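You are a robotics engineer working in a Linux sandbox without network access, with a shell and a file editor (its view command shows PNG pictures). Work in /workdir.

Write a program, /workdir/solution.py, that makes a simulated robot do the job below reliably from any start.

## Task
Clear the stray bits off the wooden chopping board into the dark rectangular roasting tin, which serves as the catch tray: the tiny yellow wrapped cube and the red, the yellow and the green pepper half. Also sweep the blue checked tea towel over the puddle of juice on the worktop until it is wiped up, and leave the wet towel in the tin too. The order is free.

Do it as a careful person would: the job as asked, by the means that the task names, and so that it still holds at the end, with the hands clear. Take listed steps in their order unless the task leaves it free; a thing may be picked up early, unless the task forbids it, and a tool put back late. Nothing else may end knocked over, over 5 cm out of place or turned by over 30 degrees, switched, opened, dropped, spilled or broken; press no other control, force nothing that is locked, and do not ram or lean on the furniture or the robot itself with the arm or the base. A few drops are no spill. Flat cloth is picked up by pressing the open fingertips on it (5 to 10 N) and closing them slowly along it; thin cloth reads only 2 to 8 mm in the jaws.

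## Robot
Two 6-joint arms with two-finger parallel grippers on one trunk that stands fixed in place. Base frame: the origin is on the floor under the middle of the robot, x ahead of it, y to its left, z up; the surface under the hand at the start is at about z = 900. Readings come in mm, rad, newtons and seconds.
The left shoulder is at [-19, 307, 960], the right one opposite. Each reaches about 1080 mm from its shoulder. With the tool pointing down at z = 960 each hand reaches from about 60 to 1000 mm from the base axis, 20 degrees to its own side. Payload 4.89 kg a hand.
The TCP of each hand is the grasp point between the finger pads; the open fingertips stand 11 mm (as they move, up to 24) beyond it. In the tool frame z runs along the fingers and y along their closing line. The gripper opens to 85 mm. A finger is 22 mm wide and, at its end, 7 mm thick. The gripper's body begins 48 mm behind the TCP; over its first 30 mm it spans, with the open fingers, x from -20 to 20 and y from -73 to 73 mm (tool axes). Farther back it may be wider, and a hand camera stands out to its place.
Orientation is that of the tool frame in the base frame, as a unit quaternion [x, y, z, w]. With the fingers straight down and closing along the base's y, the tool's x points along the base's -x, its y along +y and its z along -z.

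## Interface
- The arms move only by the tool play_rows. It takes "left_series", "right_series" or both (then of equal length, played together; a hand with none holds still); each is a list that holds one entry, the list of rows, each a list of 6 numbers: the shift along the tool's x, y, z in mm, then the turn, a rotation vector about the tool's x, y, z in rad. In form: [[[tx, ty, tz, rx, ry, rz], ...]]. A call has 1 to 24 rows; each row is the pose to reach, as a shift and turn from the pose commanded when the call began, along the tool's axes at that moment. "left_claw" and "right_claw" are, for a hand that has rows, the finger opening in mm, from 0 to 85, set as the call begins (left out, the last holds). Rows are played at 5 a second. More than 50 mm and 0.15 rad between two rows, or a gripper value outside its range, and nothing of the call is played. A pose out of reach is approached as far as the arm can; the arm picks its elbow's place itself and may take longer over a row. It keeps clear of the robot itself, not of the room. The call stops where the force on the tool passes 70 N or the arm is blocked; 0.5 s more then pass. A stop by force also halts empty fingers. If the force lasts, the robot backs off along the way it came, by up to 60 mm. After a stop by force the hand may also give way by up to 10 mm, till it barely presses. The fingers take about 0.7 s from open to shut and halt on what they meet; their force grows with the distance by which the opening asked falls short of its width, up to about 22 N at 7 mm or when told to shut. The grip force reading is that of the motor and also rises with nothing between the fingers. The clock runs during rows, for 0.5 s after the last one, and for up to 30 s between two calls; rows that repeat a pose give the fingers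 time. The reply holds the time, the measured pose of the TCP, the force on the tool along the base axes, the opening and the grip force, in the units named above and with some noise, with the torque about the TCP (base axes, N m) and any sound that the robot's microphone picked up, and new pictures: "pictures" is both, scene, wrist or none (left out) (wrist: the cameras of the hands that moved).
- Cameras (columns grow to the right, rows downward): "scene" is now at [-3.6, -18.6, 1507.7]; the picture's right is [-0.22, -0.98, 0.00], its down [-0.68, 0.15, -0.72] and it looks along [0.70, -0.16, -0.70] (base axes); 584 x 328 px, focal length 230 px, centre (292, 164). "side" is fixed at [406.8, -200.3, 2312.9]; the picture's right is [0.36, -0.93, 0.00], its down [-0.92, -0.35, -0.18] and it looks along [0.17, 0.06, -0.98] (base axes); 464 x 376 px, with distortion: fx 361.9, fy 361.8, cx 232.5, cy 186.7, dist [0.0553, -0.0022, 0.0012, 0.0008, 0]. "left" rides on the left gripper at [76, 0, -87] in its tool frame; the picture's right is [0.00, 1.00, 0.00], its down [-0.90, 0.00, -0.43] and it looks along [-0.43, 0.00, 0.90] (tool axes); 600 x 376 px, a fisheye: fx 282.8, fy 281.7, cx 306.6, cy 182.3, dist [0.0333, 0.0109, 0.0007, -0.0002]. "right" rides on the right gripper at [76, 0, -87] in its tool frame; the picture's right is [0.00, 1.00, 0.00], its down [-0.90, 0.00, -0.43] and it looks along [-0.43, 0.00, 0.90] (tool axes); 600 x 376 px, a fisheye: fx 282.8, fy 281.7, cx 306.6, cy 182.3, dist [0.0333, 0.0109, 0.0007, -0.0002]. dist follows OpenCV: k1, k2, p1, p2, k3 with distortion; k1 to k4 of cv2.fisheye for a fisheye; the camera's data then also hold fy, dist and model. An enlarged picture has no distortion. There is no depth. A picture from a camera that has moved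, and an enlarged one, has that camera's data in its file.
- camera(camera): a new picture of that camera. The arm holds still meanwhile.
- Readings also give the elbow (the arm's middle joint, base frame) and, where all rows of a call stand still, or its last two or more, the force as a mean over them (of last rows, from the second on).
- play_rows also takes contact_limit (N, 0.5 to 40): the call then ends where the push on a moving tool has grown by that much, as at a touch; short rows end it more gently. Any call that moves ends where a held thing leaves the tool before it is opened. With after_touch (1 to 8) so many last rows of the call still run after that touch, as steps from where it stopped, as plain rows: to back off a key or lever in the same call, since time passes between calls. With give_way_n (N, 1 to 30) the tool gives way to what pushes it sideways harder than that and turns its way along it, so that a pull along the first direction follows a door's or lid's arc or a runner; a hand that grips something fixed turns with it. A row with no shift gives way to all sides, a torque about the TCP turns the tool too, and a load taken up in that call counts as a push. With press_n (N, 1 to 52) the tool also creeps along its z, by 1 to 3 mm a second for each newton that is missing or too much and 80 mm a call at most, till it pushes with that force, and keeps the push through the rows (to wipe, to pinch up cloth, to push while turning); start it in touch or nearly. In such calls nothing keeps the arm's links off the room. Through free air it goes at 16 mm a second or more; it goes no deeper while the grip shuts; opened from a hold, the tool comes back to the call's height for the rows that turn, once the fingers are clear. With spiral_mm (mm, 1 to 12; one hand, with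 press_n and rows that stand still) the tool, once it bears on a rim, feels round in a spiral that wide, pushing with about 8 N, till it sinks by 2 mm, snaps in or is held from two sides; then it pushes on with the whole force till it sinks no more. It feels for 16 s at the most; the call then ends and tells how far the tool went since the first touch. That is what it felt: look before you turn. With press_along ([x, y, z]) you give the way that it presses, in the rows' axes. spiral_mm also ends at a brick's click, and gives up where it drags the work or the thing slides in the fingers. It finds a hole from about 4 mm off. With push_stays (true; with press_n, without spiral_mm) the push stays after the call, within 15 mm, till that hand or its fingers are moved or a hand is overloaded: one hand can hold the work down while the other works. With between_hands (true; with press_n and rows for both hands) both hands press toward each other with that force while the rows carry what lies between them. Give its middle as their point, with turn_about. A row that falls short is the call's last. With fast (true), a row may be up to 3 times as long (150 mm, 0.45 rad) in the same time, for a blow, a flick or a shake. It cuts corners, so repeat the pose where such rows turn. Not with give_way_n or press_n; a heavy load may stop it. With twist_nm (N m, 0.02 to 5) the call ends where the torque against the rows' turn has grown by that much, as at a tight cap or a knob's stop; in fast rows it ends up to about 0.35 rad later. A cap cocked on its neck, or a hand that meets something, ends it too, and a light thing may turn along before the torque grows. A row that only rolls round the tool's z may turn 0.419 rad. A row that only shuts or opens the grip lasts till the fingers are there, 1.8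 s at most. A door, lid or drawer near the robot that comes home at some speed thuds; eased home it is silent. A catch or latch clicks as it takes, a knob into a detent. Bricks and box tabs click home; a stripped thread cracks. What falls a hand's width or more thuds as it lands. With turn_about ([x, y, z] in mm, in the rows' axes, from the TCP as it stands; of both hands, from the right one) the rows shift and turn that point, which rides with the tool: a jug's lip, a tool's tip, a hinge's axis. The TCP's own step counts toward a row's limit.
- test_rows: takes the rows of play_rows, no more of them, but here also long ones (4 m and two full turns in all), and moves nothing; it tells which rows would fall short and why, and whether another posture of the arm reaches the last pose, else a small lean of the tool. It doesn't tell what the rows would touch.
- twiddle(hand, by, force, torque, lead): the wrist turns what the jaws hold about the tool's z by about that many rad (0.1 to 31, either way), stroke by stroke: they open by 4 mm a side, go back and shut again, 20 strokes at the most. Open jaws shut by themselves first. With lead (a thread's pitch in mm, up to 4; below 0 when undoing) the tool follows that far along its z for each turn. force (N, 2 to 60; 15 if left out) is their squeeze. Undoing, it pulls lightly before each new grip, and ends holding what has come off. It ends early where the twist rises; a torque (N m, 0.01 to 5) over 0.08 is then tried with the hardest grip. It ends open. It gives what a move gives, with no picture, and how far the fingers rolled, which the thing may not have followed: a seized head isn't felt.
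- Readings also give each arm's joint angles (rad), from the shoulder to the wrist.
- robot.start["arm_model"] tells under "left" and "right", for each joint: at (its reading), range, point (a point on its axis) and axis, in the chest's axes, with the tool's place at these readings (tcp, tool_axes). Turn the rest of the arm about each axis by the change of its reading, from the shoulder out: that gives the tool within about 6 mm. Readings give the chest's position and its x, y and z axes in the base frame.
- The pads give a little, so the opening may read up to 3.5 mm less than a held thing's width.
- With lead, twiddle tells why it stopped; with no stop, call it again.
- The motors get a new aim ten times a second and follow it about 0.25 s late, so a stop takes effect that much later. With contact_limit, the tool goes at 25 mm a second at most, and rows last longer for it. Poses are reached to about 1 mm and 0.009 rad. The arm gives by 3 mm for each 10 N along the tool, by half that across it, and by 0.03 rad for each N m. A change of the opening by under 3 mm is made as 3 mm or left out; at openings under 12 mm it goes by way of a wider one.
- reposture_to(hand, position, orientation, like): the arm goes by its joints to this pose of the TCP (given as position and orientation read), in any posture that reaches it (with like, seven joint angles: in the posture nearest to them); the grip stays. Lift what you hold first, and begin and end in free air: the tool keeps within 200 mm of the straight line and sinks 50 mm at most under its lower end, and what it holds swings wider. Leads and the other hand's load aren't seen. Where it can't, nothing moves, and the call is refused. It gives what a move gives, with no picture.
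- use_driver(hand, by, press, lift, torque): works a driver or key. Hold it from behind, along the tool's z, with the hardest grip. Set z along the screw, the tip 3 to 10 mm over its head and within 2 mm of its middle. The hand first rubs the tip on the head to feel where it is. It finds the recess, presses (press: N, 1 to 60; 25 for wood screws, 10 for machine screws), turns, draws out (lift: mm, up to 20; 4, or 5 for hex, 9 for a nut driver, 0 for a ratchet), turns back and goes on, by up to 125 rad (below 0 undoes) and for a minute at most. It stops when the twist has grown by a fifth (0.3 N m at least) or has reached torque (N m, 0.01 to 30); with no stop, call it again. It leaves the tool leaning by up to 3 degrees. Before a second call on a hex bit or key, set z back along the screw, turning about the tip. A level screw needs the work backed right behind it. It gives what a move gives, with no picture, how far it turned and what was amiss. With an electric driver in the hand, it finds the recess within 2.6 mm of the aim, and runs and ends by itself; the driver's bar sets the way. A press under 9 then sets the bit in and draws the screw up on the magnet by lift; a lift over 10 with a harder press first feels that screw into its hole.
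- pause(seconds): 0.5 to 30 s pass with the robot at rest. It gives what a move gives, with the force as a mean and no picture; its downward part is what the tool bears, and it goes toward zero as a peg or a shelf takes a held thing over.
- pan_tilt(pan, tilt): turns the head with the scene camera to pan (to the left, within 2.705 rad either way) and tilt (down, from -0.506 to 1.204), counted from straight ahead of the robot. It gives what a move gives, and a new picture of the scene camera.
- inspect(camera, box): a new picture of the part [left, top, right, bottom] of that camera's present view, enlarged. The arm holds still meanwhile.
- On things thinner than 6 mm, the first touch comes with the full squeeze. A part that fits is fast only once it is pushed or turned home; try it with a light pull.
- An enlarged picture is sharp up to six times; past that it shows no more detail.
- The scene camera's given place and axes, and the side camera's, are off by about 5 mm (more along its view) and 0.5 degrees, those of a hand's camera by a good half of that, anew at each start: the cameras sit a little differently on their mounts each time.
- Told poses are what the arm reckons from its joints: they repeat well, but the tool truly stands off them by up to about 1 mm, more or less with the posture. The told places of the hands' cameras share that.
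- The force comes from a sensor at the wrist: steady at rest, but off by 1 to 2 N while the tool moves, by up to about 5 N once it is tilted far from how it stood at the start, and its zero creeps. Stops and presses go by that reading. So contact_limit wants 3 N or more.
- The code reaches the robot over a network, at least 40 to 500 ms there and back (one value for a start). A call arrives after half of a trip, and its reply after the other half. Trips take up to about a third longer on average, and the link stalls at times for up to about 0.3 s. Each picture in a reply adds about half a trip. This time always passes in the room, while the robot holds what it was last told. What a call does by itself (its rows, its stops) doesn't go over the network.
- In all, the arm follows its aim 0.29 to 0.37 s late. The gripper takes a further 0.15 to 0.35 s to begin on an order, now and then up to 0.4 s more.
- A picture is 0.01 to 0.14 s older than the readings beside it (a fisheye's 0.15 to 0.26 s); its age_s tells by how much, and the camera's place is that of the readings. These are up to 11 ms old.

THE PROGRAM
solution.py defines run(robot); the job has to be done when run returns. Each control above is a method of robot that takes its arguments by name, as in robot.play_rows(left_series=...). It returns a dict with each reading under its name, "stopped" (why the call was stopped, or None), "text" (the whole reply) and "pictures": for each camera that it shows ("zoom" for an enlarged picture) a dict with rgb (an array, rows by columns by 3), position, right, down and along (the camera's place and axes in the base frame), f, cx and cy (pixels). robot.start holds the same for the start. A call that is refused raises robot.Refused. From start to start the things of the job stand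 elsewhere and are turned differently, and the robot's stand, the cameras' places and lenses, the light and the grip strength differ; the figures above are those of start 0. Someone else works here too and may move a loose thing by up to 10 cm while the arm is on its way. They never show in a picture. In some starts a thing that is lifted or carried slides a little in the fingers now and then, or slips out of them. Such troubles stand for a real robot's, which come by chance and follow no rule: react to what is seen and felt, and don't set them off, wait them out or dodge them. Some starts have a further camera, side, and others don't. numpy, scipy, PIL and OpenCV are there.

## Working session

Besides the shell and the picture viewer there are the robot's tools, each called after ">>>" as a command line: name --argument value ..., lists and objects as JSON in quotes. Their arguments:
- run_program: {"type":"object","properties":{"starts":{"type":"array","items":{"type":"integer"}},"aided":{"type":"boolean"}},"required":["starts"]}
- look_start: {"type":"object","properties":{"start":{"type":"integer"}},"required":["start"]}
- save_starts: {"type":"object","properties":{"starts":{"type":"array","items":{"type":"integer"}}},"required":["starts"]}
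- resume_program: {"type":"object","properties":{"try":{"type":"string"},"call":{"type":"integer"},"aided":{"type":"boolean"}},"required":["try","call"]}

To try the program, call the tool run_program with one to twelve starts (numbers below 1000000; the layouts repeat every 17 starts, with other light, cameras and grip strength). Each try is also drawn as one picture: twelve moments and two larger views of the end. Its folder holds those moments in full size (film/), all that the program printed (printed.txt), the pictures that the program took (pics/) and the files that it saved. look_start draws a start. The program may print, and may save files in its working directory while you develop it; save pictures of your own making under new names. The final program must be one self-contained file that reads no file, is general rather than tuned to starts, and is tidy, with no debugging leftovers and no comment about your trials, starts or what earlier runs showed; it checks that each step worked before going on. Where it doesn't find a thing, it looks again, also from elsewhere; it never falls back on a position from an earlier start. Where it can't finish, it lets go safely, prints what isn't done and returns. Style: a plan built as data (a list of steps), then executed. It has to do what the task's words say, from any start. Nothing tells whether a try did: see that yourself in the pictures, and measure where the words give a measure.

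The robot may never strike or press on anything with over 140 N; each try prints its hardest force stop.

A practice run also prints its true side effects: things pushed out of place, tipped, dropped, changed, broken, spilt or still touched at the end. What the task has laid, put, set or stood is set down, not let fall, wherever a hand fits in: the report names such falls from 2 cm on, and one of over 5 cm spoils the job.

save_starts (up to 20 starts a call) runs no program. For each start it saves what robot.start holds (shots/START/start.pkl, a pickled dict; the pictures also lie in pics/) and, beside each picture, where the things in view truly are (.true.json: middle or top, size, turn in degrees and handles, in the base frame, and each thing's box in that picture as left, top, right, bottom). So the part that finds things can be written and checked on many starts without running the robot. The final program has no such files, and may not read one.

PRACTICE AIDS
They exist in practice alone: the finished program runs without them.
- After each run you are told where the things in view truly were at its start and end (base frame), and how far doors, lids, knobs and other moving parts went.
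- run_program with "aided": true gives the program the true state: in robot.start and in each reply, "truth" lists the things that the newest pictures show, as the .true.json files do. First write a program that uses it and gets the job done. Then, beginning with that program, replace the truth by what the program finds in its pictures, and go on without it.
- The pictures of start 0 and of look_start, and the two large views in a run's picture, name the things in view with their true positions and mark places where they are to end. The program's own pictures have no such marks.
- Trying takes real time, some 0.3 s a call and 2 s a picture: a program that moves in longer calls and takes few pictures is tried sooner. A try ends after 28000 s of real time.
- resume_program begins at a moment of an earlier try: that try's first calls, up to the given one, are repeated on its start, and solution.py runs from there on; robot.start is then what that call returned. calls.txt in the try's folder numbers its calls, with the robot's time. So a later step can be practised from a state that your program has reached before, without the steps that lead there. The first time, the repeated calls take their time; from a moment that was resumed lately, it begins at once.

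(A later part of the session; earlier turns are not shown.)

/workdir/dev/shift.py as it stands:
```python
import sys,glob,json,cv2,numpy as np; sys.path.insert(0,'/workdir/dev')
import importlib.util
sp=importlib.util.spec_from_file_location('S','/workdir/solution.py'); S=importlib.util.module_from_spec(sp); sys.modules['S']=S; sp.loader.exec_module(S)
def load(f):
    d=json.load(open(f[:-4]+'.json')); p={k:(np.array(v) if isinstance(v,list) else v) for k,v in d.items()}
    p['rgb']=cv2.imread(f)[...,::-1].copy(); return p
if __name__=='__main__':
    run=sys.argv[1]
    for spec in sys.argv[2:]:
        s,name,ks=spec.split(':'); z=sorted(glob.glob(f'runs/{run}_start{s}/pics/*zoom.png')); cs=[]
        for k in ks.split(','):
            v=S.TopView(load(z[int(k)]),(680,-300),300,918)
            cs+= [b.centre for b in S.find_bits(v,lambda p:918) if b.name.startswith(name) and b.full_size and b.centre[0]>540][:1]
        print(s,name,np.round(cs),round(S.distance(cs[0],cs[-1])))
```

View /workdir/dev/v.png

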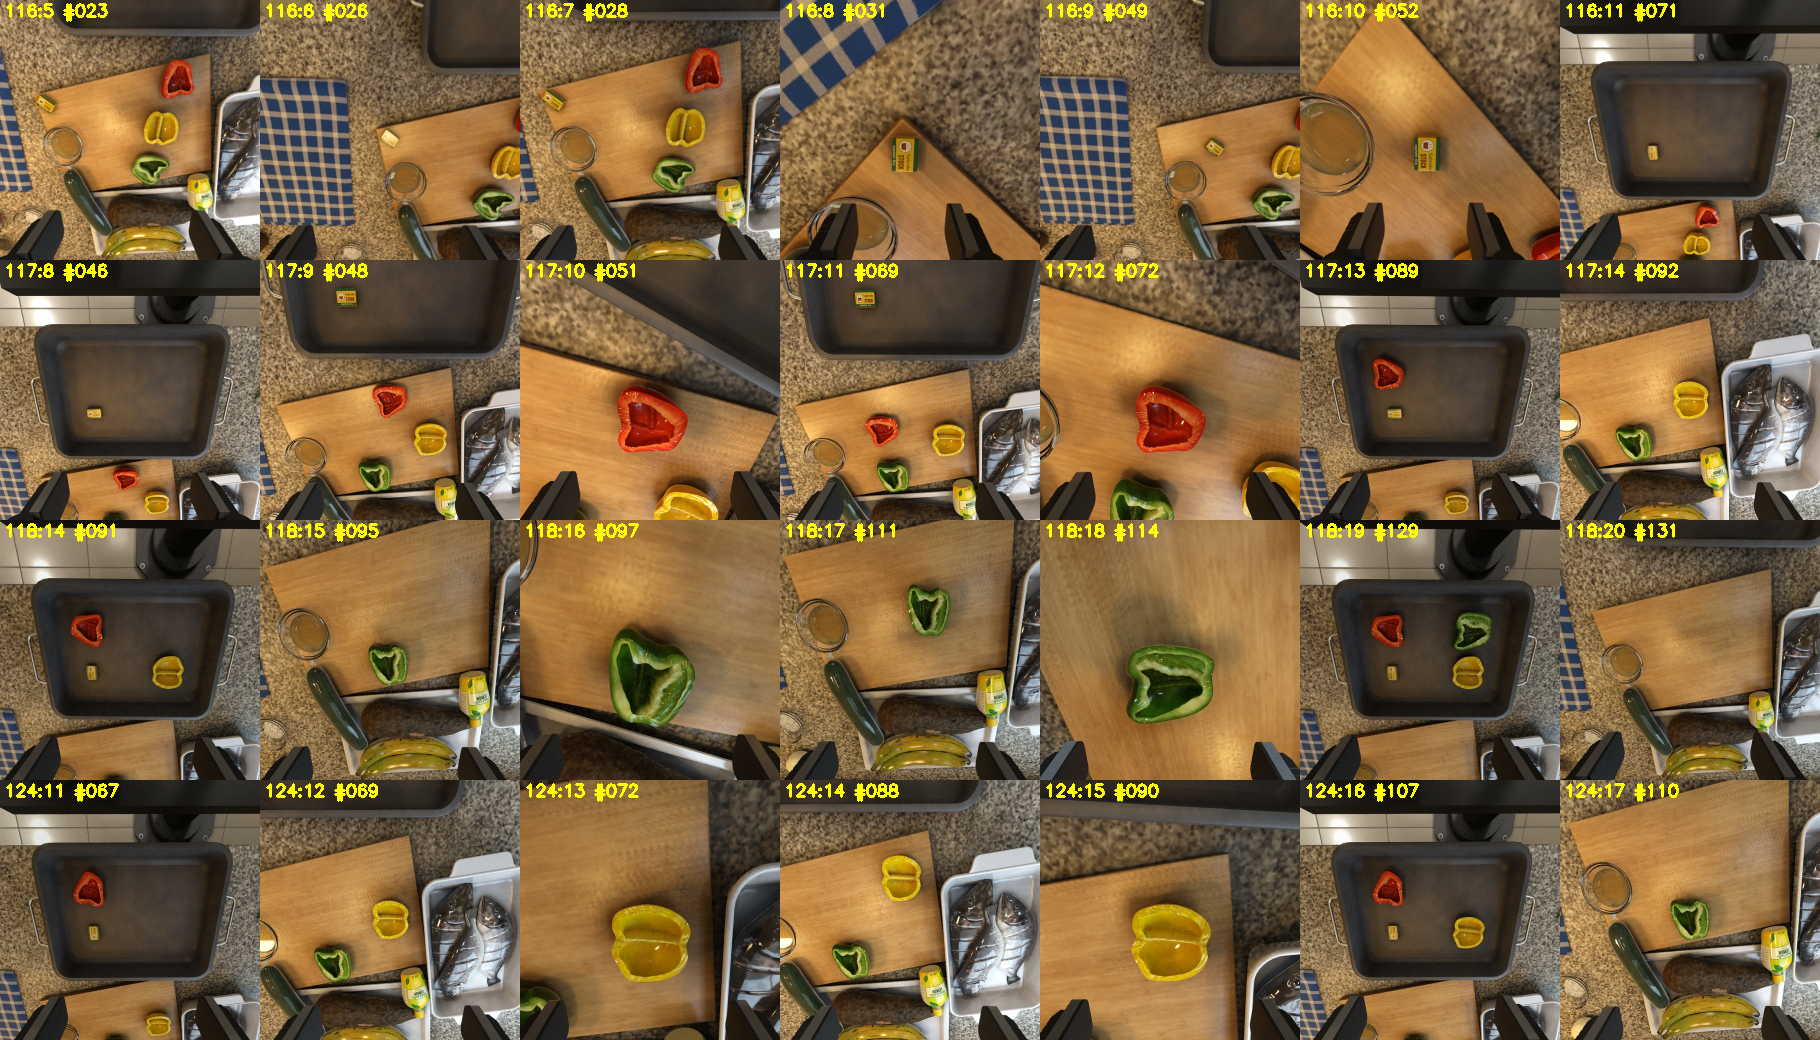

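```bash
cd /workdir && python dev/shift.py 047 "116:yellow c:7,9" 117:red:9,11 118:green:15,17 "124:yellow p:12,14"; grep -n "CARRY\|carry" solution.py | head -20; grep -nE "open\(|np\.load|imread|imwrite|pickle|truth" solution.py; python -m py_compile solution.py && echo compiles
```

```text
116 yellow c [[ 630. -479.]
 [ 652. -386.]] 96
117 red [[ 599. -264.]
 [ 658. -318.]] 80
118 green [[ 822. -300.]
 [ 737. -267.]] 92
124 yellow p [[ 681. -180.]
 [ 616. -194.]] 66
543:GRIP_FORCE = 4.5                        # newtons; enough to carry a bit, far too little to crush it
703:CARRY_HEIGHT = 120.0                    # of the TCP over the worktop; takes a bit over the tin's rim
744:        self.arm.rise(self.worktop + CARRY_HEIGHT)
754:        self.arm.rise(self.worktop + CARRY_HEIGHT, step=20)
966:        return grip_height if self.carry_bit(arm.position[:2], grasp.rotation, 18) else None
975:    def carry_bit(self, place, rotation, step):
978:            arrived = self.arm.move([*place, self.worktop + CARRY_HEIGHT], rotation, step)
998:            if not self.carry_bit(place, rotation, 28):
1102:    def carry_towel(self, place, yaw):
1133:            if not self.carry_towel(ends[0], 0.0):
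1161:                self.carry_towel(self.tin.centre, 0.0)
1177:            if not self.carry_towel(place, yaw):
compiles
```

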